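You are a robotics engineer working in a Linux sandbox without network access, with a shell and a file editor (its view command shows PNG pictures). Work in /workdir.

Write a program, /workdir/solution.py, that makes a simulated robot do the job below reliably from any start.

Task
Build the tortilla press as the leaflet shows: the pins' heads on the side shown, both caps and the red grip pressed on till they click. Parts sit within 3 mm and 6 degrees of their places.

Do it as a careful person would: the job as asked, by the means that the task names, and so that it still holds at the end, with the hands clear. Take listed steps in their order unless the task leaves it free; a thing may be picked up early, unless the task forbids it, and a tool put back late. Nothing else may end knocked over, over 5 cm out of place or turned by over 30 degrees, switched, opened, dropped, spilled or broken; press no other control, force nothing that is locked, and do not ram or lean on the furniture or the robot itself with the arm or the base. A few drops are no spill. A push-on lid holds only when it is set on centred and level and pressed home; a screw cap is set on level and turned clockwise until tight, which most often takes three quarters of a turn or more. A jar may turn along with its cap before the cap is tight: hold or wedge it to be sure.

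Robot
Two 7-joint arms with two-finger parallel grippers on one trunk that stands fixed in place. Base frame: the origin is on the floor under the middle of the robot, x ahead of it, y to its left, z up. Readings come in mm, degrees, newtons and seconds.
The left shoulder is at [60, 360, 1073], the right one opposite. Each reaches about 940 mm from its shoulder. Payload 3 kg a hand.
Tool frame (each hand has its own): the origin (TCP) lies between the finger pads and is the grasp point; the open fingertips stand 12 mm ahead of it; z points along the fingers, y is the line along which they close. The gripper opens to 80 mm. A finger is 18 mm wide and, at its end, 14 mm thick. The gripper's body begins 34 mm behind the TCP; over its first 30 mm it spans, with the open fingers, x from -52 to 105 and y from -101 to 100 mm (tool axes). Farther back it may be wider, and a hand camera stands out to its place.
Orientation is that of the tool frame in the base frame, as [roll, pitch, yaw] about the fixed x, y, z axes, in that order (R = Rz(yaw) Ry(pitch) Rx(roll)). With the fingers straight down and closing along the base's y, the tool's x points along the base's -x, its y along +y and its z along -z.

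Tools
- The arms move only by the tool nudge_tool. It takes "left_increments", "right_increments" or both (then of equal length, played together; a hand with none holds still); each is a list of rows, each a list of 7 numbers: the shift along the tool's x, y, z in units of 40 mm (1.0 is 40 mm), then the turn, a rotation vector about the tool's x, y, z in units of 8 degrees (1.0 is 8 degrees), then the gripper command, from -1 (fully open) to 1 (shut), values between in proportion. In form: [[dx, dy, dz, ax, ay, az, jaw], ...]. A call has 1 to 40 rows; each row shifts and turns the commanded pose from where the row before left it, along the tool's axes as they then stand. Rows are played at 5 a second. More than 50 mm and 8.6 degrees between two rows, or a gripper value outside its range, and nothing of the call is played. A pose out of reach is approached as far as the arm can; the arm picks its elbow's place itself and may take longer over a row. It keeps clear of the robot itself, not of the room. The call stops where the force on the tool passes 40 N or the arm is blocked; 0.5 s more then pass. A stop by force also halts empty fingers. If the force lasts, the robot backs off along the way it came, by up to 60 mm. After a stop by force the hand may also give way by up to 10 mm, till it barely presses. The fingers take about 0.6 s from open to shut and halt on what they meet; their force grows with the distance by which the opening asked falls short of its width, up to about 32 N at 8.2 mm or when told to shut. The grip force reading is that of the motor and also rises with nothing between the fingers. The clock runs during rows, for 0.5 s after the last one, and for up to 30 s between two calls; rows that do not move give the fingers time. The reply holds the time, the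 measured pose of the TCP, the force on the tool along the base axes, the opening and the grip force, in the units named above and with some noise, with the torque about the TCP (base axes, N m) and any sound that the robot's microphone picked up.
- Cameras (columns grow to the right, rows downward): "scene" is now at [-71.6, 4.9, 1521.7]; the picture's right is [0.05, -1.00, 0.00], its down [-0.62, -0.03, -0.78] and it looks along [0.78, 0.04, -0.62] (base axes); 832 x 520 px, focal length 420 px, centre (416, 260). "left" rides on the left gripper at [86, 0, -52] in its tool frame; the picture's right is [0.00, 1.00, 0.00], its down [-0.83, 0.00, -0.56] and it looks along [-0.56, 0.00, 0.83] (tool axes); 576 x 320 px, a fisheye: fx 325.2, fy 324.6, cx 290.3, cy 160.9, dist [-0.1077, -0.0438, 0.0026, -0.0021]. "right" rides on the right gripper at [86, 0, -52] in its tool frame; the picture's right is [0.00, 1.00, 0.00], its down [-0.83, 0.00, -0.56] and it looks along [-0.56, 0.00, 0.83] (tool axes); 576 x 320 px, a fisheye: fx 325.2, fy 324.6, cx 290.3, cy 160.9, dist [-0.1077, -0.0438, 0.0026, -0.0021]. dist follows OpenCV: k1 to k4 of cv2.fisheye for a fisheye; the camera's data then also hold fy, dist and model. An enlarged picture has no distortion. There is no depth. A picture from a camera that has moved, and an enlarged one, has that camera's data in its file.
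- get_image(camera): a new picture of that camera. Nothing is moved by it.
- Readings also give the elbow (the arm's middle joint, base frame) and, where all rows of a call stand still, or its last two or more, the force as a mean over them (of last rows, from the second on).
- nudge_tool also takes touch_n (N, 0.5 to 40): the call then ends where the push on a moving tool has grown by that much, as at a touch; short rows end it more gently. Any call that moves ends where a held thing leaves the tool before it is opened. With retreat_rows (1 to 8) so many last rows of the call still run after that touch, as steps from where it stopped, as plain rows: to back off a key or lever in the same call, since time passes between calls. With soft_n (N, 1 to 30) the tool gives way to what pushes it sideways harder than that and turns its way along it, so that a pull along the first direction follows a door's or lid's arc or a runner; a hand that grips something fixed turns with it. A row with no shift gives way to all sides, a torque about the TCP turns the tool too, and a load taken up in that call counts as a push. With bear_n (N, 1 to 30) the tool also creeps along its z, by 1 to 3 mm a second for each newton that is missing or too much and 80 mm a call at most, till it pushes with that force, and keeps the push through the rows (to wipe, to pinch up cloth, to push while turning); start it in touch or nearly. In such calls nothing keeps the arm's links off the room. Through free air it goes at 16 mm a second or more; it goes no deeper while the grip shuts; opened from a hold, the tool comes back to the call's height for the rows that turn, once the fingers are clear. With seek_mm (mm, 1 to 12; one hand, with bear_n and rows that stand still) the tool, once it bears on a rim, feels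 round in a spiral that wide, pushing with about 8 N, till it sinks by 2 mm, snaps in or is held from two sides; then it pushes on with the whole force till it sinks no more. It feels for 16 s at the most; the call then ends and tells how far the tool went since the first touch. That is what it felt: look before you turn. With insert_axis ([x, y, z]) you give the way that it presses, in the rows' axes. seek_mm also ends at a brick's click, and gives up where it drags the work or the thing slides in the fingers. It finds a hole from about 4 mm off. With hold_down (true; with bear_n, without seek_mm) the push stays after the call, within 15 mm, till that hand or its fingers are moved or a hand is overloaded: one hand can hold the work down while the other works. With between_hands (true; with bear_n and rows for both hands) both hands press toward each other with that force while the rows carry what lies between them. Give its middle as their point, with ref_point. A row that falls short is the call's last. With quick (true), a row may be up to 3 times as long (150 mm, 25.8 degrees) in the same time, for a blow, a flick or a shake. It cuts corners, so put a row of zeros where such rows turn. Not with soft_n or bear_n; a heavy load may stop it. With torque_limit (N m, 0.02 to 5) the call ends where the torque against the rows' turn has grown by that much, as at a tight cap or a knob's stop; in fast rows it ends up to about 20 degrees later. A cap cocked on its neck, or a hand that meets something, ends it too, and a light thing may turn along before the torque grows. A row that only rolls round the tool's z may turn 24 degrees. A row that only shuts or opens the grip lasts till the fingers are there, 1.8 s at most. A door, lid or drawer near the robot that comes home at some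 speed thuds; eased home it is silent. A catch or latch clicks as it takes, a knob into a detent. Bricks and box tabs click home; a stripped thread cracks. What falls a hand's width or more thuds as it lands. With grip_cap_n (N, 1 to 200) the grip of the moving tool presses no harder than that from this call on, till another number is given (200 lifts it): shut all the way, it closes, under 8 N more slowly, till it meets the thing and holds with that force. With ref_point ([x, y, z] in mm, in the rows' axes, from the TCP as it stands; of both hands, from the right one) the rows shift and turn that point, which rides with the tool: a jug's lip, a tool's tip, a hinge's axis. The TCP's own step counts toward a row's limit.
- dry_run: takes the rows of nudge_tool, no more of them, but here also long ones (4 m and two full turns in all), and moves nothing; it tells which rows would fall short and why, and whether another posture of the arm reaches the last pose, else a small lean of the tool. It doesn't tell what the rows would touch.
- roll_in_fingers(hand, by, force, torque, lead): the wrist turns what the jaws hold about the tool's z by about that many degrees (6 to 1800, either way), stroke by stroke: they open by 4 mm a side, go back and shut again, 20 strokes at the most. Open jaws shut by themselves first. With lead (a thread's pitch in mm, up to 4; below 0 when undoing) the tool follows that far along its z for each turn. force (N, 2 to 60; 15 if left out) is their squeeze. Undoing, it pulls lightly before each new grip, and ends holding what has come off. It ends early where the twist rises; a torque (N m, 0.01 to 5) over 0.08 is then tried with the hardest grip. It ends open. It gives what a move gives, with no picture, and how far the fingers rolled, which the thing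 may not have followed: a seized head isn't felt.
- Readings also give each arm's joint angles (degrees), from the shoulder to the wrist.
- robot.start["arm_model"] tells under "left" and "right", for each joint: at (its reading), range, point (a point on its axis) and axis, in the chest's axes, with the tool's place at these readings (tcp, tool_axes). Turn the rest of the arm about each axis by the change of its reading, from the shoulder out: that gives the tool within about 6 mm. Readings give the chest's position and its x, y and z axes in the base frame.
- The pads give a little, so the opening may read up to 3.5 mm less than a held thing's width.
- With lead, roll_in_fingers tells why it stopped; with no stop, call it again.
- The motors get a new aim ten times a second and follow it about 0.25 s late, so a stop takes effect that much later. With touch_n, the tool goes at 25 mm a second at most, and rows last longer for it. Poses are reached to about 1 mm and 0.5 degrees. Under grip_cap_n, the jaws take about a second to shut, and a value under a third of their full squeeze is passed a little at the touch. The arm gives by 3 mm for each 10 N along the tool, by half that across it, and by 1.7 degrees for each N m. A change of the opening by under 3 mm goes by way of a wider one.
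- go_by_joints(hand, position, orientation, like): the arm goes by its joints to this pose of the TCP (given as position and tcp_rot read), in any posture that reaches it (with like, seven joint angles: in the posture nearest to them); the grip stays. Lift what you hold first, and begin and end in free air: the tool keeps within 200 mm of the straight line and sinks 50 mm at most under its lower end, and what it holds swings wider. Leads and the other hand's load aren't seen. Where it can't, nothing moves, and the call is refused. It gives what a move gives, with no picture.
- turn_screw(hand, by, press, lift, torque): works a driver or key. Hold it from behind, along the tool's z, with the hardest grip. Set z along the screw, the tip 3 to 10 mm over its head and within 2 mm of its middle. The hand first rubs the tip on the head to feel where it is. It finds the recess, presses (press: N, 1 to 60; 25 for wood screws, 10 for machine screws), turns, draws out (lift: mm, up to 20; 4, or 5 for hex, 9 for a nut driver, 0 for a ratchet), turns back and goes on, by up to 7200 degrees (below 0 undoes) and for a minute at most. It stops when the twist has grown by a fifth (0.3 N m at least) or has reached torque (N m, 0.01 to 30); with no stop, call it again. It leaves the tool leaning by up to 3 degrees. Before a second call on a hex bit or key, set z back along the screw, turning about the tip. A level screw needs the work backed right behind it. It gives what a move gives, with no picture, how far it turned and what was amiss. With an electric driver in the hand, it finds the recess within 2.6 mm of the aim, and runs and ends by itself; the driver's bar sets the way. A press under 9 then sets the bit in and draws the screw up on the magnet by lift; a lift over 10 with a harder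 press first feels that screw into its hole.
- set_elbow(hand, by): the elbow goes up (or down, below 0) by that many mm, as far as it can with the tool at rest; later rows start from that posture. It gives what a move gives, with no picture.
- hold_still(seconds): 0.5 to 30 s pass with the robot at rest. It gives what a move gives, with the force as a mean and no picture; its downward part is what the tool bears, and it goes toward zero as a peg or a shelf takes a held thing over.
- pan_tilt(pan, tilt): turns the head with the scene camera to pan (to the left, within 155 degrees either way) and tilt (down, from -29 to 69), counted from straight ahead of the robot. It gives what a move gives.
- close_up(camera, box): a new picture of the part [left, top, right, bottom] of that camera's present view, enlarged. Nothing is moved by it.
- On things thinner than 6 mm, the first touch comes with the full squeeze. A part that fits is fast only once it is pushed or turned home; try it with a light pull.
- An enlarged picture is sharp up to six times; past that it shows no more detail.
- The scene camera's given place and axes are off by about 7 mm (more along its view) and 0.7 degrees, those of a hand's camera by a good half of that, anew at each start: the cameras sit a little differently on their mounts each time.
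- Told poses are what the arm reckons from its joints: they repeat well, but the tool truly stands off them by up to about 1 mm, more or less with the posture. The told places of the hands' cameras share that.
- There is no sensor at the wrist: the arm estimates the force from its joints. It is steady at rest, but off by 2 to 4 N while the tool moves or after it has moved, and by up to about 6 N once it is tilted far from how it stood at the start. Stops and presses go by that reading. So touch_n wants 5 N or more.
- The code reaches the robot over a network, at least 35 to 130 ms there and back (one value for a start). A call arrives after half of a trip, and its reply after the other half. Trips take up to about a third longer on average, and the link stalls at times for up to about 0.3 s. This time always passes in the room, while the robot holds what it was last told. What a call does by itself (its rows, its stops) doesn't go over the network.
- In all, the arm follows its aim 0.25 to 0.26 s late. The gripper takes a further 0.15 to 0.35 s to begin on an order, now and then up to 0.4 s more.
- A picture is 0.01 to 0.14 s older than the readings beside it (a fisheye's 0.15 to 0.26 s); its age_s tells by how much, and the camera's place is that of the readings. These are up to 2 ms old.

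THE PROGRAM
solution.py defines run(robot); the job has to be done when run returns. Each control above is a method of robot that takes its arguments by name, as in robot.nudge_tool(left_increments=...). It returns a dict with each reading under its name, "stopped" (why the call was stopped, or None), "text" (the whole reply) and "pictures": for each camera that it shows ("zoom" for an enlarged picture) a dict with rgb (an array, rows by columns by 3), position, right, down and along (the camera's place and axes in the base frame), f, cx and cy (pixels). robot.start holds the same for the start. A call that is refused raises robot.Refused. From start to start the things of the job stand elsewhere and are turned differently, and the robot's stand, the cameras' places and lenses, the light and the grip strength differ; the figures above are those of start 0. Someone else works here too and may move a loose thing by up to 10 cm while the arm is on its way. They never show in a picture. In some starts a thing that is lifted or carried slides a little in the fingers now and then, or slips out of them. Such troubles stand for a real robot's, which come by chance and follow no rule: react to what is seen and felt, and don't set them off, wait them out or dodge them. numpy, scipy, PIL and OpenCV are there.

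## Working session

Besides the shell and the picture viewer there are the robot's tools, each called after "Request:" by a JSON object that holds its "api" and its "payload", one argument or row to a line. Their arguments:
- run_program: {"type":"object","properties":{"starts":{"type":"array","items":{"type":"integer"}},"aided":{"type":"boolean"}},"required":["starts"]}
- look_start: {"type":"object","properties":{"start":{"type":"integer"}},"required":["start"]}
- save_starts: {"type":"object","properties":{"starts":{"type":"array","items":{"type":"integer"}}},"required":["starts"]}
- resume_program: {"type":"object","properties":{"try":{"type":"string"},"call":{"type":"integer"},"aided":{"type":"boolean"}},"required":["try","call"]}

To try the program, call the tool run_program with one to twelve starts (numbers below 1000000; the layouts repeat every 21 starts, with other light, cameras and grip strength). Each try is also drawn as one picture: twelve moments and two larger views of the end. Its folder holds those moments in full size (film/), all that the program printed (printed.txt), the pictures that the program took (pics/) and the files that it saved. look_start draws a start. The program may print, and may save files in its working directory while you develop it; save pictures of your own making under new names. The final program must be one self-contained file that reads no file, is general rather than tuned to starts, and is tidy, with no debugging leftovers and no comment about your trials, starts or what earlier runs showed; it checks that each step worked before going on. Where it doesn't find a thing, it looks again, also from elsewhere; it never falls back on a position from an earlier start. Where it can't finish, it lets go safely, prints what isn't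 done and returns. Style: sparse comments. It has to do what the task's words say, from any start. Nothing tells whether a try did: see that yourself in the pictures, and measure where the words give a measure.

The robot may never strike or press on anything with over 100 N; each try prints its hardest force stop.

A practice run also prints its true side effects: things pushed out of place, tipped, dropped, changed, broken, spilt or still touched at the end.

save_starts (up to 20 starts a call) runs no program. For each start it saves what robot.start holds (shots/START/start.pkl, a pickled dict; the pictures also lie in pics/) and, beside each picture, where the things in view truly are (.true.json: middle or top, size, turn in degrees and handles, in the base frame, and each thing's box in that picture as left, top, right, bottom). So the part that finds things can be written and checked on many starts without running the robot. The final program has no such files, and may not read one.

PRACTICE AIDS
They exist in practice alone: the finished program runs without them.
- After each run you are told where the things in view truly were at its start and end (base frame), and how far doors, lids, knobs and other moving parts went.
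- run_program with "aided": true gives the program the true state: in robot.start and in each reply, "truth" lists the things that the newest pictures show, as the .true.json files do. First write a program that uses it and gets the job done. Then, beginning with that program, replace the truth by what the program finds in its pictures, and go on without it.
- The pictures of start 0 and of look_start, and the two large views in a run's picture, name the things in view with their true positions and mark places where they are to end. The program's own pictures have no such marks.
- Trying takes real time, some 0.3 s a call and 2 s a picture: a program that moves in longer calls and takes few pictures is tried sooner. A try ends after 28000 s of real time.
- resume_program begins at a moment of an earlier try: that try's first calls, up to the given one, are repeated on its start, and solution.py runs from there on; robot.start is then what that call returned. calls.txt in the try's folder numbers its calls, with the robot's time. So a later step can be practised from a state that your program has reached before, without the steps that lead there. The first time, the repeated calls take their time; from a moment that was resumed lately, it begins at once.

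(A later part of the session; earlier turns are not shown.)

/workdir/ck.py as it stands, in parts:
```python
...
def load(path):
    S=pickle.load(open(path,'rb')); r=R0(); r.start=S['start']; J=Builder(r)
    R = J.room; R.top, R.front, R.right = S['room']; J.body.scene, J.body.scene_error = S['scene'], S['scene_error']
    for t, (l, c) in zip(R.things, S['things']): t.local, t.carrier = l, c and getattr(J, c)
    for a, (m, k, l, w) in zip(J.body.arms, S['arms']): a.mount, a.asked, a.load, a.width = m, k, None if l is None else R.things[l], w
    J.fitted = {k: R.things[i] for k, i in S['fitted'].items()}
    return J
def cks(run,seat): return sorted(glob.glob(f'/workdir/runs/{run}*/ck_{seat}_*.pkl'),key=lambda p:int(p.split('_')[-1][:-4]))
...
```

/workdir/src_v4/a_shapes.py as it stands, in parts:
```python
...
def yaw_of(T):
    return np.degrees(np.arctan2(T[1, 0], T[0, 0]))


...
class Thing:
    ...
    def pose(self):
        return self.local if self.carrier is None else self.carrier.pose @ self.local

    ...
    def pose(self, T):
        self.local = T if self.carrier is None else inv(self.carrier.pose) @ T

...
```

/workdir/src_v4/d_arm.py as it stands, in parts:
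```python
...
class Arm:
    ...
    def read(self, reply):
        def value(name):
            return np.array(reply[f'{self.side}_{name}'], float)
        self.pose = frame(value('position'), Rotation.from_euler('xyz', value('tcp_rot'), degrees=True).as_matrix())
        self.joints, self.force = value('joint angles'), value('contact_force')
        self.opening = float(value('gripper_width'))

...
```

```bash
cd /workdir && cat src/b_vision.py && cat dev.py && cat ck.py lg.sh && ls runs | tail -15
```

```text
# ---------------------------------------------------------------- pictures

# Mean and spread of log(red / green) and log(green / blue), against the grey of the room.
COLOURS = {'brown': (0.37, 0.25, 0.10, 0.13), 'beech': (0.19, 0.32, 0.08, 0.11), 'teal': (-0.60, -0.02, 0.25, 0.12),
           'red': (0.88, 0.12, 0.25, 0.15), 'brass': (0.20, 0.80, 0.12, 0.28), 'steel': (0.01, 0.0, 0.08, 0.10)}


def logs(rgb):
    return np.log(rgb.astype(np.float32) + 8)


def chroma(rgb):
    return -np.diff(logs(rgb), axis=-1)


def grey_of(rgb):
    tones = chroma(rgb[::3, ::3])[(rgb[::3, ::3].min(-1) > 50) & (rgb[::3, ::3].max(-1) < 245)]
    grey = np.median(tones, 0)
    for reach in (0.2, 0.1, 0.06):
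        grey = np.median(tones[norm(tones - grey, axis=1) < reach], 0)
    return grey


def likeness(tones, colour):
    model = np.array(COLOURS[colour], np.float32)
    return np.exp(-0.5 * (((tones - model[:2]) / model[2:]) ** 2).sum(-1))


def edge_maps(rgb):
    """Edge strength from 0 to 1 for each of eight directions of the normal."""
    image = cv2.GaussianBlur(np.log(rgb.astype(np.float32) + 25), (0, 0), 0.7)
    gx, gy = (cv2.Sobel(image, cv2.CV_32F, *d, scale=1 / 8) for d in ((1, 0), (0, 1)))
    xx, xy, yy = (gx * gx).sum(-1), (gx * gy).sum(-1), (gy * gy).sum(-1)
    maps = []
    for a in np.arange(8) * np.pi / 8:
        across = np.cos(a) ** 2 * xx + np.sin(2 * a) * xy + np.sin(a) ** 2 * yy
        strength = np.maximum(across - 4 * (xx + yy - across), 0)
        maps.append((strength / (strength + 0.045 ** 2)).astype(np.float32))
    return maps


class Shot:
    """A picture without distortion, and the pose of its camera."""

    def __init__(self, rgb, f, centre, pose, grey, screen=()):
        self.rgb, self.f, self.centre, self.pose, self.grey = rgb, f, np.array(centre), pose, grey
        self.screen = list(screen)
        self.size = np.array(rgb.shape[1::-1])
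        self.smooth = cv2.GaussianBlur(rgb.astype(np.float32) / 100, (0, 0), 0.9)

    def project(self, points):
        q = (points - self.pose[:3, 3]) @ self.pose[:3, :3]
        return self.centre + self.f * q[..., :2] / np.maximum(q[..., 2:], 5)

    def inside(self, pixels, border=4):
        return ((pixels > border) & (pixels < self.size - 1 - border)).all(-1)

    def scale(self, points):
        return self.f / max(np.median((points - self.pose[:3, 3]) @ self.pose[:3, 2]), 20)

    def sample(self, image, pixels):
        return cv2.remap(image, pixels.astype(np.float32), None, cv2.INTER_LINEAR, borderMode=cv2.BORDER_REPLICATE)

    def from_above(self, image, xs, ys, z):
        return self.sample(image, self.project(grid(xs, ys, [z])).reshape(len(xs), len(ys), 2))

    def hidden(self, points, cover):
        rays, hit = unit(self.pose[:3, 3] - points), np.zeros(len(points), bool)
        for shape, T in cover:
            near = ~hit & (norm(np.cross(apply(T, shape.centre) - points, rays), axis=1) < shape.radius)
            if near.any():
                p, r = apply(inv(T), points[near]), rays[near] @ T[:3, :3]
                hit[near] = np.any([s.blocks(p, r) for s in shape.solids], 0)
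        return hit

    def edges(self, shape, T, cover=(), most=900):
        """The edge points of a shape that this picture should show, their normals in it, and their weights."""
        rays = unit(apply(inv(T), self.pose[:3, 3]) - shape.points)
        a, b = (shape.face1 * rays).sum(1), (shape.face2 * rays).sum(1)
        outline = (a > 0) != (b > 0)
        shown = outline | ((shape.sharp | shape.drawn) & (np.minimum(a, b) > 0.12))
        index = np.flatnonzero(shown & self.inside(self.project(apply(T, shape.points))))
        sizes = np.bincount(shape.feature[index])
        # Small features get more than their share of the points: they tell one end from the other.
        share = 1.3 * most / np.sqrt(sizes[shape.feature[index]]) / max(np.sqrt(sizes).sum(), 1)
        index = index[np.diff(np.cumsum(np.minimum(share, 1)).astype(int), prepend=0) > 0]
        if len(shape.skin):
            index = index[~self.hidden(apply(T, shape.points[index]), [(shape, T), *self.screen, *cover])]
        points = apply(T, shape.points[index])
        along = unit(self.project(points + 0.01 * shape.tangents[index] @ T[:3, :3].T) - self.project(points))
        return shape.points[index], along[:, ::-1] * [1, -1], np.where(outline | shape.drawn, 1, 0.4)[index]

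    def steps(self, pixels, normals, reach):
        """Offsets and heights of the five strongest changes along each normal."""
        k = np.arange(-reach - 2, reach + 3)
        line = pixels[:, None] + k[:, None] * normals[:, None]
        sideways = (normals[:, ::-1] * [1, -1])[:, None]
        profile = np.mean([self.sample(self.smooth, line + o * sideways) for o in (-2, -1, 0, 1, 2)], 0)
        change = norm(profile[:, 2:] - profile[:, :-2], axis=-1)
        a, b, c = change[:, :-2], change[:, 1:-1], change[:, 2:]
        heights = np.where((b > a) & (b >= c), b, 0)
        offsets = k[2:-2] + 0.5 * (a - c) / np.minimum(a - 2 * b + c, -1e-6)
        best = np.argsort(-heights, 1)[:, :5]
        return np.take_along_axis(offsets, best, 1), np.take_along_axis(heights, best, 1)


class Matcher:
    """Scores many poses of a shape against the edges and colours in a part of a picture."""

    def __init__(self, shot, shape, around, reach, step):
        self.shot, self.shape = shot, shape
        pixels = shot.project(cube(around, reach + shape.radius))
        self.origin = np.clip(pixels.min(0), 0, shot.size - 16).astype(int)
        end = np.clip(pixels.max(0), self.origin + 16, shot.size).astype(int)
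        crop = shot.rgb[self.origin[1]:end[1], self.origin[0]:end[0]]
        zoom = min(1, 2.2 / (step * shot.scale(around[None])))
        self.size = np.maximum(np.round((end - self.origin) * zoom), 8).astype(int)
        self.zoom = self.size / (end - self.origin)
        small = cv2.resize(crop, tuple(map(int, self.size)), interpolation=cv2.INTER_AREA)
        maps = [(m + cv2.dilate(m, np.ones((3, 3)))) / 2 for m in edge_maps(small)]
        maps += [likeness(chroma(small) - shot.grey, colour) for colour in shape.inner]
        self.maps = np.pad(maps, ((0, 0), (1, 1), (1, 1)), constant_values=0.25)

    def lookup(self, layers, points, shifts):
        R, shot = self.shot.pose[:3, :3], self.shot
        q = ((points - shot.pose[:3, 3]) @ R).astype(np.float32) + (shifts @ R).astype(np.float32)[:, None]
        scale = shot.f / np.maximum(q[..., 2], 5)
        u, v = (np.clip((q[..., i] * scale + shot.centre[i] - self.origin[i] + 0.5) * self.zoom[i] + 1,
                        0, self.size[i] + 1).astype(int) for i in (0, 1))
        return self.maps[layers, v, u]

    def scores(self, T, shifts, cover=()):
        shot, shape = self.shot, self.shape
        points, normals, weights = shot.edges(shape, T, cover, 160)
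        if len(points) < 12:
            return np.zeros(len(shifts))
        layers = np.round(np.arctan2(normals[:, 1], normals[:, 0]) * 8 / np.pi).astype(int) % 8
        score = self.lookup(layers, apply(T, points), shifts) @ weights / weights.sum()
        tints = []
        for layer, (colour, cloud) in enumerate(shape.inner.items(), 8):
            rays = unit(apply(inv(T), shot.pose[:3, 3]) - cloud)
            covered = np.any([s.blocks(cloud, rays) & (s.colour != colour) for s in shape.solids], 0)
            cloud = apply(T, cloud[~covered])
            cloud = cloud[~shot.hidden(cloud, shot.screen + list(cover)) & shot.inside(shot.project(cloud))]
            if len(cloud) > 5:
                tints.append(self.lookup(layer, thinned(cloud, 30), shifts).mean(1))
        return score * (0.4 + 0.6 * np.minimum(np.mean(tints, 0) / 0.6, 1)) if tints else score


def search(shot, shape, guesses, shifts, step, cover=lambda T: (), keep=3):
    """The best few distinct poses among the guesses, each tried at all shifts."""
    matcher = Matcher(shot, shape, apply(guesses[0], shape.centre), abs(shifts).max(), step)
    found = []
    for T in guesses:
        scores = matcher.scores(T, shifts, cover(T))
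        found.append((scores.max(), shifted(T, shifts[scores.argmax()])))
    best = []
    for score, T in sorted(found, key=lambda f: -f[0]):
        if len(best) < keep and all(np.max(np.divide(apart(T, B), (4 * step, 20))) > 1 for _, B in best):
            best.append((score, T))
    return best


def fit(shots, shape, T, sigmas, reach, axes=np.eye(3), prior=None, pivot=None, cover=lambda T: ()):
    """Pulls a pose onto the edges in the pictures; gives it with the share of its edges that are found.

    sigmas tell how far it may shift along and turn about the axes from the prior pose.
    """
    prior = T if prior is None else prior
    pivot = prior[:3, 3] if pivot is None else pivot
    both = np.kron(np.eye(2), axes)
    stiffness = both @ np.diag(np.array(sigmas, float) ** -2) @ both.T
    scales = [shot.scale(apply(T, shape.corners)) for shot in shots]
    support = 0
    for width in np.geomspace(max(reach, 0.8 / max(scales)), 0.8 / max(scales), 6):
        seen = []
        for shot, scale in zip(shots, scales):
            points, normals, weights = shot.edges(shape, T, cover(T))
            if len(points) >= 12:
                pixels, blur = shot.project(apply(T, points)), max(0.8, width * scale)
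                steps = shot.steps(pixels, normals, int(np.clip(2.5 * blur, 3, 60)))
                seen.append((shot, points, normals, weights, pixels, blur, max(1.3, 0.3 * scale), *steps))
        if not seen:
            return T, 0
        for _ in range(3):
            carried = T @ inv(prior)
            hub = apply(carried, pivot)
            H, g, hits, total = stiffness.copy(), -stiffness @ np.r_[hub - pivot, turn_of(carried)], 0, 0
            for shot, points, normals, weights, pixels, blur, tolerance, offsets, heights in seen:
                world, R = apply(T, points), shot.pose[:3, :3]
                now = shot.project(world)
                errors = offsets - ((now - pixels) * normals).sum(1)[:, None]
                merits = np.clip(heights / 0.2, 0, 1) * (heights > 0.03) * np.exp(-0.5 * (errors / blur) ** 2)
                error, merit = errors[np.arange(len(now)), merits.argmax(1)], merits.max(1)
                slope = np.c_[normals * shot.f, -((now - shot.centre) * normals).sum(1)] @ R.T
                slope /= ((world - shot.pose[:3, 3]) @ R[:, 2])[:, None]
                J = np.c_[slope, np.radians(np.cross(world - hub, slope))]
                w = 0.3 * merit * weights / blur ** 2
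                H, g = H + J.T @ (J * w[:, None]), g + J.T @ (w * error)
                hits += weights @ (np.clip(heights / 0.1, 0, 1) * (heights > 0.03) * (abs(errors) < tolerance)).max(1)
                total += weights.sum()
            move = np.linalg.solve(H, g)
            T, support = shifted(turned(T, move[3:], hub), move[:3]), hits / total
    return T, support
import os, pickle, time, traceback, re
np.set_printoptions(precision=1, suppress=True, linewidth=200)
DEV = dict(n=0, job=None, fits=[], truth={}, depth=0, t=0)
def say(*a): print(f"[{DEV['n']} {DEV['t']:.0f}s]", *a, flush=True)
def pp(T): return f"{T[:3,3]} r{turn_of(T)}"
_call = Body.call
def call(self, name, **k):
    DEV['n'] += 1
    before = [(a.joints, a.pose) for a in self.arms]
    r = _call(self, name, **k)
    DEV['reply'] = r
    if name == 'nudge_tool': DEV.setdefault('moves', []).append((DEV['n'], before, k, [(a.joints, a.pose) for a in self.arms], r['stopped']))
    DEV['t'] = r.get('t', DEV['t'])
    if r.get('truth'):
        DEV['truth'] = r['truth']
    extra = [l for l in r['text'].split('\n') if not re.match(r'(t|left_|right_|chest|head pan|stops so|left joints|right joints)', l) or re.match('th', l)]
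    if name == 'nudge_tool':
        arms = [a for a in self.arms if a.side + '_increments' in k]
        o = {x: v for x, v in k.items() if 'increments' not in x}
        extra = [e for e in extra if not e.startswith('stopped in')]
        if (o and 'grip_cap_n' not in o) or extra or r['stopped'] or DEV.get('loud') or any(norm(a.force) > 8 for a in arms):
            say('  nudge', len(k[arms[0].side + '_increments']), o or '', *[f"{a.side[0]} {a.pose[:3,3]} F{a.force} w{a.opening:.1f}" for a in arms], (r['stopped'] or '')[:70], *extra)
    elif name not in ('close_up', 'get_image'): say('  ', name, *extra)
    return r
Body.call = call
_init = Shot.__init__
def init(self, *a, **k):
    _init(self, *a, **k); self.n = DEV['n']
Shot.__init__ = init
_fit = fit
def name_of(shape): return next((k for k, v in SHAPES.items() if v is shape), 'fingers')
def overlay(shot, shape, T, cover):
    im = shot.rgb.copy(); p, n, w = shot.edges(shape, T, cover, 500)
    if len(p):
        for q, a in zip(shot.project(apply(T, p)), w): cv2.circle(im, tuple(np.round(q * 8).astype(int)), 6, (0, 255, 0) if a == 1 else (0, 160, 255), -1, cv2.LINE_AA, 3)
    return im
def fit(shots, shape, T, sigmas, reach, axes=np.eye(3), prior=None, pivot=None, cover=lambda T: ()):
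    U, s = _fit(shots, shape, T, sigmas, reach, axes, prior, pivot, cover)
    if shots[0].size[0] < 1000:
        DEV['fits'].append(dict(shots=[dict(n=h.n, f=h.f, centre=h.centre, pose=h.pose, grey=h.grey, screen=[('hand' if a is HAND else 'knuckle' if a is KNUCKLE else name_of(a), a.lo, b) for a, b in h.screen]) for h in shots],
                                kind=name_of(shape), T=T, U=U, support=s, sigmas=sigmas, reach=reach, axes=axes, prior=prior, pivot=pivot, cover=[(name_of(a), b) for a, b in cover(U)]))
        if traceback.extract_stack()[-2].name != 'settle':
            say('  fit', traceback.extract_stack()[-2].name, name_of(shape), [h.n for h in shots], f'{s:.2f}', 'moved', (U - T)[:3, 3] @ axes, turn_of(U @ inv(T)) @ axes)
    return U, s
def truth_of(thing):
    c = apply(thing.pose, thing.shape.centre)
    L = [t for t in DEV['truth'] if t['name'].split()[-1] == thing.kind]
    if not L: return ''
    t = min(L, key=lambda t: norm(np.array(t['centre']) - c)); return f"err {c - t['centre']} yaw {wrap(yaw_of(thing.pose) - t['yaw'], 90):.0f} tilt {t['tilt']}"
_match = Room.match
def match(self, shot, thing, *a, **k):
    T, m = _match(self, shot, thing, *a, **k)
    if shot.size[0] < 1000: say('  match', thing.kind, f'{m:.2f}', (T - a[0])[:3, 3], turn_of(T @ inv(a[0])))
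    return T, m
Room.match = match
def traced(cls, name, after=None):
    f = getattr(cls, name)
    def g(self, *a, **k):
        say(name, *[getattr(x, 'side', getattr(x, 'kind', x)) for x in a if isinstance(x, (Arm, Thing, str, int, float))])
        r = f(self, *a, **k)
        if after: after(self, r, *a)
        return r
    setattr(cls, name, g)
def things(self, *a):
    say('   top', round(self.room.top, 1), 'front', self.room.front, 'right', self.room.right)
    for t in self.room.things: say('   ', t.kind, 'LOST' if t.local is None else f'{t.pose[:3,3]} {yaw_of(t.pose):.0f} {truth_of(t)}')
traced(Worker, 'first_look', things); traced(Worker, 'overview', things)
traced(Worker, 'inspect', lambda s, r, arm, t, *a: say('   ->', t.pose[:3, 3], f'{yaw_of(t.pose):.1f}', truth_of(t)))
traced(Worker, 'pick', lambda s, r, arm, t, *a: say('   holds', t.kind, f'w {arm.opening}', t.local[:3, 3], 'joints', arm.joints))
traced(Builder, 'sight', lambda s, r, arm, seat: say('   in base', pp(inv(SEATS[seat][0]) @ inv(s.base.pose) @ arm.load.pose), truth_of(arm.load), '| base', truth_of(s.base)))
traced(Builder, 'measure', lambda s, r, shot, t, seat: say('   error', seat, r, *s.error(t, seat), truth_of(t), '| base', truth_of(s.base)))
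for n in ('put_down', 'slide_base', 'locate', 'let_go', 'free_hands', 'look_about'): traced(Worker, n)
for n in ('make_room', 'draw_rest', 'slide_in', 'back_pin', 'straighten', 'review', 'butt_lever'): traced(Builder, n)
_press = Builder.press
def press(self, *a):
    say('press'); DEV['loud'] = 0; r = _press(self, *a); DEV['loud'] = 0; return r
Builder.press = press
_follow = Body.follow
def follow(self, arm, path):
    try: return _follow(self, arm, path)
    finally:
        q = arm.posture(path[-1])
        g = DEV['job'].plan.link_gap(arm, arm.joints) if DEV['job'].room.right else 99
        if q is None or norm(arm.elbow(q) - arm.elbow(arm.joints)) > 110 or g < 15: say('   DRIFT', arm.side, arm.joints, 'planned', q, f'gap {g:.0f}')
Body.follow = follow
_sb = Setback.__init__
def sb(self, *a):
    _sb(self, *a); say('SETBACK', *a); DEV.setdefault('sb', []).append((DEV['n'], *a))
Setback.__init__ = sb
def snapshot(J):
    R = J.room; idx = lambda t: None if t is None else R.things.index(t)
    return dict(n=DEV['n'], start=DEV['start'], room=(R.top, R.front, R.right), scene=J.body.scene, scene_error=J.body.scene_error,
                things=[(t.local, getattr(t.carrier, 'side', 'base') if t.carrier else None) for t in R.things],
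                arms=[(a.mount, a.asked, idx(a.load), a.width) for a in J.body.arms], fitted={k: idx(t) for k, t in J.fitted.items()})
def restore(J, S):
    R = J.room; R.top, R.front, R.right = S['room']; J.body.scene, J.body.scene_error = S['scene'], S['scene_error']
    for t, (l, c) in zip(R.things, S['things']): t.local, t.carrier = l, c and getattr(J, c)
    for a, (m, k, l, w) in zip(J.body.arms, S['arms']): a.mount, a.asked, a.load, a.width = m, k, None if l is None else R.things[l], w
    J.fitted = {k: R.things[i] for k, i in S['fitted'].items()}
_step = Builder.step
def step(self, seat):
    if seat == DEV.get('until'): raise KeyboardInterrupt
    say('STEP', seat, f'cpu {time.process_time():.0f}')
    pickle.dump(snapshot(self), open(f"ck_{seat.replace(' ', '_')}_{DEV['n']}.pkl", 'wb'))
    return _step(self, seat)
Builder.step = step
def run(robot):
    cfg = open('/workdir/dev.cfg').read().split('\n') if os.path.exists('/workdir/dev.cfg') else ['', '']
    DEV['until'] = cfg[1]
    if cfg[0] and 'arm_model' not in robot.start or cfg[0] and robot.start.get('t', 1) > 0:
        S = pickle.load(open(cfg[0], 'rb')); robot.start = S['start']; DEV['n'] = S['n']
        J = Builder(robot); restore(J, S); J.ready = True; J.body.call('hold_still', seconds=0.5)
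    else: J = Builder(robot)
    DEV['start'] = robot.start; DEV['job'] = J
    if os.path.exists('/workdir/hook.py'): exec(open('/workdir/hook.py').read(), globals())
    try: J.build()
    except KeyboardInterrupt: say('until')
    except Exception: print(traceback.format_exc()[-500:])
    pickle.dump(DEV['fits'], open('fits.pkl', 'wb')); pickle.dump((robot.start['arm_model'], DEV.get('moves')), open('moves.pkl', 'wb')); print(('.' * 99 + '\n') * 15); say('END', len(J.fitted), DEV.get('sb', []), f'cpu {time.process_time():.0f}')
import sys,pickle,glob,time
src=''.join(open(f).read() for f in sorted(glob.glob('/workdir/src/[a-h]_*.py')))
exec(compile(src,'sol','exec'))
np.set_printoptions(precision=1, suppress=True, linewidth=200)
class R0:
    class Refused(Exception): pass
def load(path):
    S=pickle.load(open(path,'rb')); r=R0(); r.start=S['start']; J=Builder(r)
    R = J.room; R.top, R.front, R.right = S['room']; J.body.scene, J.body.scene_error = S['scene'], S['scene_error']
    for t, (l, c) in zip(R.things, S['things']): t.local, t.carrier = l, c and getattr(J, c)
    for a, (m, k, l, w) in zip(J.body.arms, S['arms']): a.mount, a.asked, a.load, a.width = m, k, None if l is None else R.things[l], w
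    J.fitted = {k: R.things[i] for k, i in S['fitted'].items()}
    return J
def cks(run,seat): return sorted(glob.glob(f'/workdir/runs/{run}*/ck_{seat}_*.pkl'),key=lambda p:int(p.split('_')[-1][:-4]))
def desc(T):
    z=T[:3,2]; x=T[:3,0]; y=T[:3,1]
    return 'h%.0f t%.0f l%.0f'%(np.degrees(np.arctan2(y[0],-y[1]))+0,np.degrees(np.arcsin(-x[2]/max(np.hypot(x[2],z[2]),1e-9))),np.degrees(np.arcsin(y[2])))
#!/bin/bash
# usage: lg.sh run from to [width]
awk -v a=$2 -v b=$3 '{ if (match($0,/^\[[0-9]+/)) n=substr($0,2,RLENGTH-1)+0; if (n>=a && n<=b) print }' runs/$1*/printed.txt | grep -v "^Setback\|^\.\.\.\." | sed -e 's/(right hand)//; s/(left hand)//; s/the force on the tool changed by as much as was asked.*/TOUCH/; s/the force on the tool changed by as mu/TOUCH/; s/  */ /g; s/{.touch_n.: \([0-9]*\)}/t\1/' | cut -c1-${4:-170}
021_start35
021_start38
021_start39
022_start26
022_start31
022_start33
022_start36
022_start37
022_start39
022_start40
022_start43
022_start45
022_start49
022_start53
022_start59
```

```bash
cd /workdir && for s in 26 45 43 49; do echo == $s; grep -E "STEP|SETBACK|END|make_room|slide_base" runs/022_start$s/printed.txt | cut -c1-160 | head -60; done; ls runs/022_start26
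```

```text
== 26
[12 11s] STEP plate cpu 8
[37 68s] STEP low pin cpu 9
[37 68s] slide_base 0 139.25980087761664
[142 192s] SETBACK the low pin does not go in
[148 210s] SETBACK the pin could not be put down level
[159 222s] STEP low pin cpu 17
[159 222s] slide_base 0 139.25980087761664
[180 267s] STEP low cap cpu 18
[228 370s] STEP block cpu 21
[239 394s] SETBACK the left hand did not get to its place (stopped in row 12 (left hand): the held thing left the tool; the commanded pose is now the measured o
[239 394s] SETBACK the block has slipped out of the hand
[250 406s] STEP block cpu 23
[277 450s] STEP lever cpu 24
[282 464s] make_room lever
[282 464s] slide_base 1.4155343563970746e-15 148.50313638350644
[282 464s] SETBACK there is no way to bring the lever to its place
[291 478s] STEP lever cpu 33
[296 489s] make_room lever
[296 489s] slide_base 2.831068712794149e-15 148.7245195302781
[296 489s] SETBACK there is no way to bring the lever to its place
[305 503s] STEP lever cpu 43
[310 514s] make_room lever
[310 514s] slide_base 2.1094237467877974e-15 148.63611697312018
[310 514s] SETBACK there is no way to bring the lever to its place
[319 528s] STEP lever cpu 53
[324 539s] make_room lever
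[324 539s] slide_base 6.661338147750939e-15 148.49712175857843
[324 539s] SETBACK there is no way to bring the lever to its place
[333 554s] STEP lever cpu 63
[338 564s] make_room lever
[338 564s] slide_base -4.6629367034256575e-15 148.497652869998
[338 564s] SETBACK there is no way to bring the lever to its place
[347 579s] STEP lever cpu 73
[352 590s] make_room lever
[352 590s] slide_base 6.661338147750939e-16 148.90198807793757
[352 590s] SETBACK there is no way to bring the lever to its place
[361 605s] STEP lever cpu 83
[366 616s] make_room lever
[366 616s] slide_base -5.245803791353865e-15 148.91271878209463
[366 616s] SETBACK there is no way to bring the lever to its place
[367 626s] END 4 [(142, 'the low pin does not go in'), (148, 'the pin could not be put down level'), (239, 'the left hand did not get to its place (stopped in r
== 45
[12 13s] STEP plate cpu 9
[34 69s] STEP low pin cpu 10
[34 69s] slide_base 0 129.76779889065207
[77 158s] STEP low cap cpu 14
[120 243s] STEP block cpu 15
[143 285s] STEP lever cpu 16
[175 343s] STEP high pin cpu 18
[220 438s] STEP high cap cpu 26
[248 503s] SETBACK the left hand did not get to its place (stopped in row 16 (left hand): the held thing left the tool; the commanded pose is now the measured o
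[248 503s] SETBACK the cap has slipped out of the hand
[257 513s] STEP high cap cpu 30
[260 522s] make_room cap
[260 522s] SETBACK there is no way to bring the cap to its place
[269 533s] STEP high cap cpu 35
[272 542s] make_room cap
[272 542s] SETBACK there is no way to bring the cap to its place
[281 553s] STEP high cap cpu 41
[284 562s] make_room cap
[284 562s] SETBACK there is no way to bring the cap to its place
[293 573s] STEP high cap cpu 46
[296 582s] make_room cap
[296 582s] SETBACK there is no way to bring the cap to its place
[305 593s] STEP high cap cpu 52
[308 602s] make_room cap
[308 602s] SETBACK there is no way to bring the cap to its place
[317 613s] STEP high cap cpu 58
[320 622s] make_room cap
[320 622s] SETBACK there is no way to bring the cap to its place
[321 628s] END 6 [(248, 'the left hand did not get to its place (stopped in row 16 (left hand): the held thing left the tool; the commanded pose is now the meas
== 43
[12 11s] STEP plate cpu 9
[86 154s] STEP low pin cpu 13
[86 154s] slide_base 0 0
[97 179s] SETBACK the base met something
[108 190s] STEP low pin cpu 15
[108 190s] slide_base 0 0
[118 211s] SETBACK the base met something
[129 222s] STEP low pin cpu 16
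[129 222s] slide_base 0 0
[176 310s] STEP low cap cpu 20
[188 332s] SETBACK the right hand did not get to its place (stopped in row 8 (right hand): the held thing left the tool; the commanded pose is now the measured 
[188 332s] SETBACK the cap has slipped out of the hand
[199 344s] STEP low cap cpu 23
[218 387s] SETBACK the cap is not where it was
[229 398s] STEP low cap cpu 26
[262 463s] STEP block cpu 28
[286 506s] STEP lever cpu 29
[311 556s] STEP high pin cpu 30
[330 599s] STEP high cap cpu 31
[332 603s] make_room cap
[332 603s] SETBACK there is no way to bring the cap to its place
[341 611s] STEP high cap cpu 34
[343 615s] make_room cap
[343 615s] SETBACK there is no way to bring the cap to its place
[353 625s] STEP high cap cpu 36
[355 629s] make_room cap
[355 629s] SETBACK there is no way to bring the cap to its place
[364 637s] STEP high cap cpu 39
[366 642s] make_room cap
[366 642s] SETBACK there is no way to bring the cap to its place
[375 650s] STEP high cap cpu 42
[377 654s] make_room cap
[377 654s] SETBACK there is no way to bring the cap to its place
[386 662s] STEP high cap cpu 44
[388 666s] make_room cap
[388 666s] SETBACK there is no way to bring the cap to its place
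[397 674s] STEP high cap cpu 47
[399 678s] make_room cap
[399 678s] SETBACK there is no way to bring the cap to its place
[401 684s] END 6 [(97, 'the base met something'), (118, 'the base met something'), (188, 'the right hand did not get to its place (stopped in row 8 (right hand)
== 49
[12 12s] STEP plate cpu 8
[35 68s] STEP low pin cpu 10
[35 68s] slide_base 0 66.83577306997935
[72 148s] STEP low cap cpu 11
[119 252s] STEP block cpu 13
[130 277s] SETBACK the left hand did not get to its place (stopped in row 33 (left hand): the held thing left the tool; the commanded pose is now the measured o
[130 277s] SETBACK the block has slipped out of the hand
[141 291s] STEP block cpu 16
[143 295s] make_room block
[143 295s] slide_base 6.661338147750939e-16 -39.8857454800104
[157 318s] SETBACK there is no way to bring the block to its place
[166 330s] STEP block cpu 22
[168 334s] make_room block
[168 334s] SETBACK there is no way to bring the block to its place
[177 345s] STEP block cpu 27
[179 349s] make_room block
[179 349s] SETBACK there is no way to bring the block to its place
[188 361s] STEP block cpu 32
[190 365s] make_room block
[190 365s] SETBACK there is no way to bring the block to its place
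[199 376s] STEP block cpu 37
[201 380s] make_room block
[201 380s] SETBACK there is no way to bring the block to its place
[210 392s] STEP block cpu 42
[212 396s] make_room block
[212 396s] SETBACK there is no way to bring the block to its place
[213 402s] END 3 [(130, 'the left hand did not get to its place (stopped in row 33 (left hand): the held thing left the tool; the commanded pose is now the meas
calls.txt
ck_block_228.pkl
ck_block_250.pkl
ck_lever_277.pkl
ck_lever_291.pkl
ck_lever_305.pkl
ck_lever_319.pkl
ck_lever_333.pkl
ck_lever_347.pkl
ck_lever_361.pkl
ck_low_cap_180.pkl
ck_low_pin_159.pkl
ck_low_pin_37.pkl
ck_plate_12.pkl
film
film.png
fits.pkl
moves.pkl
pics
printed.txt
solution.py
```

```bash
cd /workdir && cat > a1.py <<'EOF'
exec(open('/workdir/ck.py').read())
for run,seat in (('022_start26','lever'),('022_start45','high_cap'),('022_start43','high_cap'),('022_start49','block')):
    J=load(cks(run,seat)[-1]); R=J.room
    print(run,'front',R.front,'right',R.right,'top',R.top)
    for t in R.things:
        if t.local is not None and t.carrier is None: print('  ',t.kind,t.pose[:3,3],'yaw %.0f'%yaw_of(t.pose),'up',t.pose[2,:3])
EOF
python3 a1.py
```

```text
022_start26 front 504.0 right -406.0 top 915.8598959968022
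   leaflet [770.4 391.1 917.6] yaw 2 up [-0.  0.  1.]
   base [658.2  81.3 916.1] yaw -0 up [ 0. -0.  1.]
   lever [754.9 -51.1 926.9] yaw -0 up [-0.  0.  1.]
   grip [ 583.  -159.6  929.8] yaw -9 up [ 0. -0.  1.]
   rest [ 832.8 -164.   915.9] yaw 50 up [0. 0. 1.]
   cap [538.6 -86.1 925.4] yaw -104 up [-0.  0.  1.]
   pin [ 811.2 -147.3  930.7] yaw 52 up [-0.  0.  1.]
022_start45 front 502.0 right -408.0 top 915.6674812814015
   leaflet [754.1 454.6 916.5] yaw 2 up [-0.  0.  1.]
   base [649.8 129.5 915.7] yaw 0 up [0. 0. 1.]
   grip [ 751.6 -163.7  929.6] yaw -5 up [-0. -0.  1.]
   rest [ 859.4 -243.9  915.7] yaw 114 up [0. 0. 1.]
   cap [ 701.6 -147.8  926.6] yaw -92 up [0. 0. 1.]
022_start43 front 504.0 right -558.0 top 914.6209706905016
   leaflet [777.9 284.8 915.4] yaw -1 up [-0.  0.  1.]
   base [648.9 -28.7 915.1] yaw -2 up [-0.  0.  1.]
   grip [ 592.  -301.4  928.6] yaw -1 up [-0.  0.  1.]
   rest [ 848.3 -380.   914.6] yaw 93 up [0. 0. 1.]
   cap [ 642.  -365.3  925.7] yaw 152 up [-1. -0.  0.]
022_start49 front 500.0 right -456.0 top 915.9836533180461
   leaflet [788.7 360.  915.6] yaw 0 up [-0.  0.  1.]
   base [641.6   4.2 915.9] yaw -3 up [-0. -0.  1.]
   block [606.  195.  935.2] yaw -131 up [-1.  0. -0.]
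   lever [ 790.7 -125.2  927. ] yaw 5 up [0. 0. 1.]
   grip [ 581.5 -146.7  930. ] yaw -1 up [ 0. -0.  1.]
   rest [ 810.5 -264.1  916. ] yaw 78 up [0. 0. 1.]
   cap [ 656.6 -295.4  925.5] yaw -62 up [ 0. -0.  1.]
   pin [ 780.7 -258.8  930.7] yaw 76 up [-0.   0.1  1. ]
```

View /workdir/runs/022_start26/film.png

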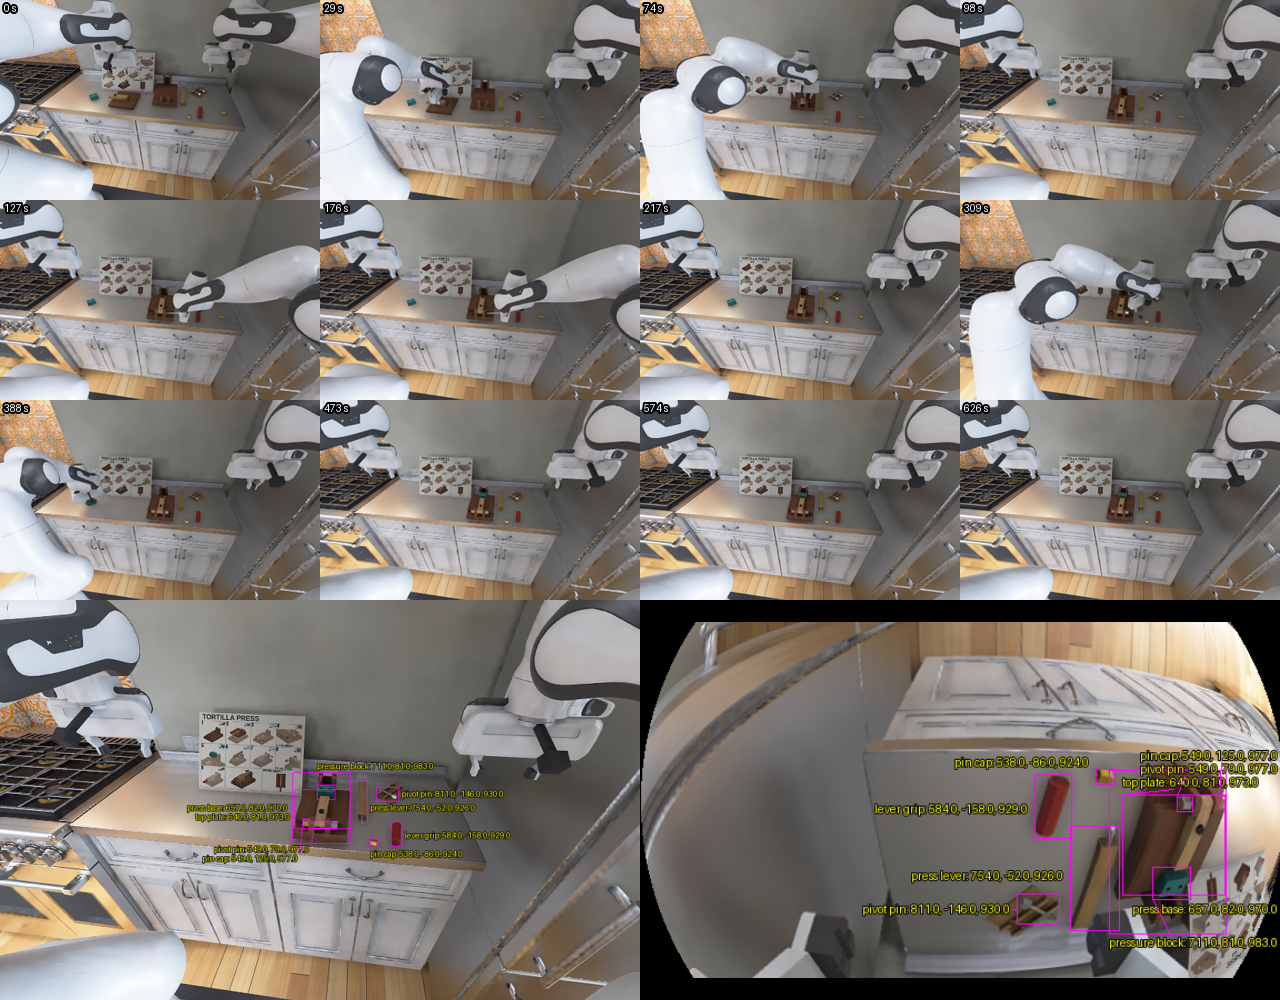

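```bash
cd /workdir && ./lg.sh 022_start26 37 180 190 | grep -v "sight low\|measure low" | head -150
```

```text
[37 68s] fit refit base [37] 0.77 moved [ 0.1 0.5 -0.2] [ 0. -0. 0.1]
[37 68s] measure plate plate
[37 68s] fit refit plate [37] 0.91 moved [ 0.4 -0.2 0.1] [-0.1 -0.2 0.1]
[37 68s] error plate True [ 0.4 -0.7 0.9] 0.3618230625197854 err [ 0.1 -0.2 1. ] yaw 1 tilt 0 | base err [ 1.5 -0.2 1.8] yaw 0 tilt 0
[37 68s] STEP low pin cpu 9
[37 68s] slide_base 0 139.25980087761664
[38 72s] inspect left base 10
[39 72s] match base 0.81 [-0.3 0.2 0.4] [0.1 0.2 0.1]
[40 72s] -> [753.8 78. 916.5] 1.4 err [ 1.5 -0.1 2.7] yaw 0 tilt 0
[42 77s] nudge 12 t8 l [644.6 75.1 980.9] F[ 0. -1.3 -1.1] w80.0 
[45 85s] nudge 24 t28 l [538.1 80.2 980.1] F[11.5 -2.1 -0.1] w65.9 
[45 85s] let_go left
[47 89s] locate base
[48 92s] inspect left base 25 0.7
[49 92s] match base 0.84 [10.3 -0.2 -0.1] [-0. -0. -0.1]
[51 92s] -> [658.1 80.3 916.1] 0.1 err [ 0.8 -0.6 2.3] yaw 0 tilt 0
[51 92s] pick right pin
[53 98s] go_by_joints
[54 102s] inspect right pin 14
[55 102s] match pin 0.84 [ 0.2 2.1 -0.2] [-0.2 -1.5 -0.7]
[55 102s] -> [ 854.4 -181.8 930.4] 50.3 err [ 0.2 -0.1 0.4] yaw 0 tilt 90
[56 104s] inspect right pin 5
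[57 104s] match pin 0.89 [-0. -0.1 1. ] [ 0.2 -0.1 -0. ]
[57 104s] -> [ 854.3 -181.9 931.3] 50.3 err [ 0.1 -0.2 1.3] yaw 0 tilt 90
[60 110s] nudge 11 t8 r [ 827.2 -214.2 935.1] F[ 0.4 -1.8 1.1] w33.1 
[63 114s] holds pin w 21.1 [-40.6 -0.3 12.4] joints [ 20.1 45.7 -16.1 70.9 23.5 57.5 -52.6]
[63 114s] slide_in right low pin -2.5 -7
[64 120s] sight right low pin
[65 120s] fit refit base [65] 0.74 moved [-0.9 1. 0.4] [-0. 0. -0.1]
[66 120s] fit sight base [66] 0.82 moved [ 0.7 0.3 -0. ] [-0. 0. 0.]
[66 120s] fit look_in_hand pin [65, 66] 0.59 moved [-0.8 -0.2 1.1] [ 0. -0.6 0.4]
[66 120s] fit look_in_hand pin [65, 66] 0.42 moved [ 0.3 -1.1 -2.1] [ 1.8 -1.2 0.3]
[66 120s] fit look_in_hand pin [65, 66] 0.58 moved [ 0.5 -0.2 -0.2] [ 0. -0.6 0.4]
[66 120s] in base [-91.7 -2. -2. ] r[-8. -0.3 -0.3] err [-0.2 0.7 3. ] yaw 40 tilt 94 | base err [-0.1 0.5 2.7] yaw 0 tilt 0
[67 122s] sight right low pin
[68 122s] fit refit base [68] 0.69 moved [-0.2 -0.4 0.1] [0. 0. 0.]
[69 122s] fit sight base [69] 0.85 moved [0.3 0.3 0. ] [-0. 0. 0.]
[69 122s] fit look_in_hand pin [68, 69] 0.61 moved [-0.5 0.1 0.6] [-1.3 0.3 0.1]
[69 122s] fit look_in_hand pin [68, 69] 0.43 moved [-0.5 1.1 -1.4] [-2.3 -1.4 0.2]
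[69 122s] fit look_in_hand pin [68, 69] 0.46 moved [-0.2 0.5 -1.1] [-2.2 -0.6 0.1]
[69 122s] in base [-82.8 -0.1 -0.2] r[-6.7 0.1 -0.2] err [-0.2 1.1 2.8] yaw 40 tilt 94 | base err [-0.3 0.1 2.8] yaw 0 tilt 0
[73 128s] nudge 40 t8 r [546.5 -43.2 983.8] F[ 0.5 -1.1 -0.7] w21.1 stopped in row 9 : TOUCHc
[75 130s] sight right low pin
[76 130s] fit refit base [76] 0.74 moved [-0. 0.1 0.3] [-0. 0. 0.]
[77 130s] fit sight base [77] 0.83 moved [0.5 0.5 0. ] [-0. 0. 0.1]
[77 130s] fit look_in_hand pin [76, 77] 0.54 moved [ 0.9 -0.1 -1. ] [-0.4 -0.8 0.5]
[77 130s] fit look_in_hand pin [76, 77] 0.39 moved [ 1.2 -0.1 -1.8] [ 0.1 -0.9 0.3]
[77 130s] fit look_in_hand pin [76, 77] 0.50 moved [-0.2 -0.2 0.1] [ 0.8 -0.5 0.1]
[77 130s] in base [-93.2 0.4 -0.1] r[-6.2 -0.7 -0. ] err [ 0.2 -0.2 3.3] yaw 40 tilt 94 | base err [-0.4 0.2 3.1] yaw 0 tilt 0
[79 133s] nudge 40 t8 r [547.4 -43. 984.2] F[ 0.3 -2.8 -0.9] w21.1 stopped in row 8 : TOUCHc
[81 135s] sight right low pin
[82 135s] fit refit base [82] 0.72 moved [ 0.4 -0.3 0.1] [-0. 0. -0.1]
[83 135s] fit sight base [83] 0.82 moved [ 0.2 0.8 -0. ] [0. 0. 0.]
[83 135s] fit look_in_hand pin [82, 83] 0.55 moved [-0. 0. -0.] [-0.8 -0.2 0.1]
[83 135s] fit look_in_hand pin [82, 83] 0.45 moved [-0.7 1.1 -0.4] [-1.4 -0.3 -0.4]
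[83 135s] fit look_in_hand pin [82, 83] 0.55 moved [ 3.7 0. -1.2] [-0.8 -0.2 0.1]
[83 135s] in base [-92.3 0.4 -0.1] r[-5.5 -0.4 -0. ] err [0.6 0.5 3.5] yaw 43 tilt 95 | base err [ 0. -0.1 3.3] yaw 0 tilt 0
[90 144s] nudge 40 t8 r [547.2 -42.7 986. ] F[ 0.8 -1.8 -0.5] w21.1 stopped in row 8 : TOUCHc
[92 146s] sight right low pin
[93 146s] fit refit base [93] 0.72 moved [-0.1 -0.1 0.1] [-0. 0. 0.]
[94 146s] fit sight base [94] 0.82 moved [0. 0.8 0. ] [0. 0. 0.1]
[94 146s] fit look_in_hand pin [93, 94] 0.57 moved [0.1 0.1 0.4] [-0.6 0.5 -0.1]
[94 146s] fit look_in_hand pin [93, 94] 0.45 moved [ 1.6 -0.1 -1.2] [-0. 0.3 -0.2]
[94 146s] fit look_in_hand pin [93, 94] 0.51 moved [-0.6 -0.3 1. ] [-0.1 0. 0.3]
[94 146s] in base [-91.5 -0.2 -0.1] r[-5. 0.3 0.1] err [0.2 0.2 3.5] yaw 44 tilt 95 | base err [-0.1 -0.1 3.3] yaw 0 tilt 0
[99 153s] nudge 40 t8 r [547.1 -42.9 982.6] F[ 1.5 -1.8 -0.1] w21.1 stopped in row 8 : TOUCHc
[101 155s] sight right low pin
[102 155s] fit refit base [102] 0.74 moved [-0.1 0.2 0.1] [-0. 0. -0.1]
[103 155s] fit sight base [103] 0.82 moved [-0. 0.8 0. ] [0. 0. 0.1]
[103 155s] fit look_in_hand pin [102, 103] 0.56 moved [ 0.7 0.2 -0.6] [-0.4 -0.3 -0.1]
[103 155s] fit look_in_hand pin [102, 103] 0.41 moved [ 1.9 -0.7 -1.5] [ 1.3 -0.7 0.4]
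[103 155s] fit look_in_hand pin [102, 103] 0.56 moved [-3.2 0.2 0. ] [-1.5 -1.9 -0.4]
[103 155s] in base [-93.4 -0.2 0. ] r[-4.5 -0.4 0.9] err [-0.2 -0.3 3.9] yaw 42 tilt 94 | base err [-0.2 0. 3.5] yaw -0 tilt 0
[106 158s] sight right low pin
[107 158s] fit refit base [107] 0.72 moved [-0.1 -0.3 -0.1] [ 0. -0. 0.]
[108 158s] fit sight base [108] 0.82 moved [-0.3 0.6 0. ] [0. 0. 0.1]
[108 158s] fit look_in_hand pin [107, 108] 0.61 moved [-1.3 -0.1 0.3] [ 0.4 -0.6 -0.1]
[108 158s] fit look_in_hand pin [107, 108] 0.53 moved [ 0.6 -0.5 -1.5] [ 1. -0.9 -0.1]
[108 158s] fit look_in_hand pin [107, 108] 0.59 moved [-0.1 -0.1 -0.2] [-0. -1.3 -0. ]
[108 158s] in base [-82.3 -0.3 -0.7] r[-5. -0.3 -0. ] err [-0.2 0.5 4. ] yaw 45 tilt 95 | base err [-0.3 -0.2 3.3] yaw -0 tilt 0
[113 165s] nudge 40 t8 r [545.4 -42. 984.5] F[ 0.5 -1.4 -1.3] w21.1 stopped in row 9 : TOUCHc
[115 167s] sight right low pin
[116 167s] fit refit base [116] 0.75 moved [0.1 0.8 0.1] [-0. 0. -0.2]
[117 167s] fit sight base [117] 0.82 moved [ 0.3 0.8 -0. ] [0. 0.1 0.1]
[117 167s] fit look_in_hand pin [116, 117] 0.55 moved [-1.2 0.1 0.1] [ 0.3 -0.8 -0.2]
[117 167s] fit look_in_hand pin [116, 117] 0.54 moved [-0.1 0.1 0.2] [ 0.2 -0.8 -0.2]
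[117 167s] fit look_in_hand pin [116, 117] 0.57 moved [ 1.6 0.1 -1.6] [-0.5 -1.1 -0.4]
[117 167s] in base [-91.5 -0.4 -0.5] r[-5.4 -0.8 0.5] err [-0.2 2.4 3.2] yaw -43 tilt 95 | base err [-0.1 0.6 3.4] yaw -0 tilt 0
[120 172s] nudge 40 t8 r [548.1 -41.6 984.8] F[-0.1 -2.4 -1.1] w21.1 stopped in row 9 : TOUCHc
[122 174s] sight right low pin
[123 174s] fit refit base [123] 0.72 moved [-0.1 -0.2 -0. ] [-0. -0. -0.]
[124 174s] fit sight base [124] 0.82 moved [-0. 0.7 0. ] [0. 0. 0.1]
[124 174s] fit look_in_hand pin [123, 124] 0.55 moved [-1.2 0.1 -0. ] [-0.6 -0.9 -0. ]
[124 174s] fit look_in_hand pin [123, 124] 0.52 moved [ 0.3 0.3 -0.8] [-0.8 -0.4 -0.4]
[124 174s] fit look_in_hand pin [123, 124] 0.42 moved [-0.8 -0.8 0.8] [1.8 0. 0.2]
[124 174s] in base [-90.7 0.5 -0. ] r[-4.9 -0.6 0. ] err [-0.2 4. 3.7] yaw -39 tilt 96 | base err [-0.2 -0.7 3.4] yaw -0 tilt 0
[131 183s] nudge 40 t8 r [546.1 -40.7 989.3] F[-0.3 -2.4 -1.7] w21.1 stopped in row 11 : TOUCH
[133 185s] sight right low pin
[134 185s] fit refit base [134] 0.73 moved [0. 0.4 0. ] [-0. -0. -0.]
[135 185s] fit sight base [135] 0.83 moved [0.5 0.7 0. ] [0. 0. 0.1]
[135 185s] fit look_in_hand pin [134, 135] 0.51 moved [-0.5 -0. 0. ] [-0.2 -0.4 0.1]
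[135 185s] fit look_in_hand pin [134, 135] 0.42 moved [ 1.3 -0.9 -0.7] [ 0.6 -0. 0.3]
[135 185s] fit look_in_hand pin [134, 135] 0.72 moved [2.6 0.4 0. ] [-0.5 1.5 -0.8]
[135 185s] in base [-96. 0.4 -2.4] r[-4.6 5.6 0.4] err [-0.2 0.1 1.3] yaw -36 tilt 97 | base err [-0.2 -0.3 3.4] yaw -0 tilt 0
[136 187s] sight right low pin
[137 187s] fit refit base [137] 0.69 moved [ 0. -0.3 -0.3] [ 0. -0. 0.]
[138 187s] fit sight base [138] 0.81 moved [-0. 0.5 -0. ] [0. 0. 0.1]
[138 187s] fit look_in_hand pin [137, 138] 0.81 moved [0.7 0. 0.1] [ 0.3 0.7 -0.1]
[138 187s] fit look_in_hand pin [137, 138] 0.35 moved [-0.1 0. 0.2] [-0.5 0.6 -0.1]
[138 187s] fit look_in_hand pin [137, 138] 0.81 moved [0.7 0. 0.1] [ 0.3 0.7 -0.1]
[138 187s] in base [-84.6 0.3 0.2] r[-4.7 0.9 0.1] err [ 0. -0.7 0.5] yaw 16 tilt 91 | base err [-0.2 -0.5 3.1] yaw -0 tilt 0
[141 191s] nudge 40 t8 r [546.5 -42. 980.1] F[-0.2 -1.9 0.3] w21.1 stopped in row 7 : TOUCHc
[142 192s] SETBACK the low pin does not go in
[142 192s] free_hands
[143 194s] put_down right
[144 194s] fit look_in_hand pin [144] 0.95 moved [-0. 0. -0.1] [-0.1 -0.2 -0.1]
[144 194s] fit look_in_hand pin [144] 0.77 moved [1.3 0. 0.3] [-0.1 0.5 0. ]
[144 194s] fit look_in_hand pin [144] 0.72 moved [ 1.4 0. -0.5] [ 0. 0.6 -0. ]
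[146 206s] nudge 16 t6 r [559.6 -74.8 948. ] F[-0.5 -0.5 0.4] w21.1 
[146 206s] let_go right
[148 210s] SETBACK the pin could not be put down level
[148 210s] let_go right
[151 217s] overview
[155 217s] top 915.9 front 504.0 right -406.0
[155 217s] leaflet [770.4 391.1 917.6] 2 
[155 217s] base [657. 81.3 916.9] -0 err [-0.2 -0.5 3.1] yaw -0 tilt 0
[155 217s] plate [639.5 80.7 949.4] 0 err [-1.5 -0.2 1.4] yaw 0 tilt 0
[155 217s] block [645.4 600.2 930.8] 44 err [ 0.4 -0.8 0.8] yaw -1 tilt 0
[155 217s] lever [755.1 -52.7 926.9] -1 err [ 1.1 -0.7 0.9] yaw 0 tilt 90
[155 217s] grip [ 583. -159.6 929.8] -9 err [-1. -1.6 0.8] yaw -0 tilt 90
[155 217s] rest [ 832.8 -164. 915.9] 50 
[155 217s] cap [ 608.4 -310.5 925.4] -117 err [-0.6 -1.5 1.4] yaw 2 tilt 90
[155 217s] cap [538.6 -86.1 925.4] -104 err [ 0.6 -0.1 1.4] yaw -0 tilt 90
[155 217s] pin [604.7 -87.8 923.3] 8 err [-1.7 -0.9 1.3] yaw -2 tilt 94
[155 217s] pin [ 811.2 -147.3 930.7] 52 err [-0.1 -1.6 0.7] yaw 33 tilt 90
[155 217s] review
[155 217s] locate base
[156 222s] inspect left base 25 0.7
[157 222s] match base 0.81 [ 1.2 0.2 -0.8] [ 0. 0.1 -0.1]
[159 222s] -> [658.3 81.3 915.9] -0.3 err [ 1. -0.7 2.1] yaw -0 tilt 0
[159 222s] measure plate plate
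[159 222s] fit refit plate [157] 0.92 moved [1.3 0.2 0. ] [-0.2 -0.3 -0.2]
[159 222s] error plate True [ 1.6 -0.5 0. ] 0.41400855892997296 err [ 0.8 -0.1 0.5] yaw -0 tilt 0 | base err [ 1. -0.7 2.1] yaw -0 tilt 0
[159 222s] STEP low pin cpu 17
[159 222s] slide_base 0 139.25980087761664
[159 222s] pick right pin
[161 230s] inspect right pin 14
[162 230s] match pin 0.81 [ 1.5 1.4 -0.5] [1. 0.1 0.5]
[162 230s] -> [606.2 -86.4 922.7] 8.2 err [-0.2 0.5 0.8] yaw -2 tilt 94
[163 232s] inspect right pin 5
```

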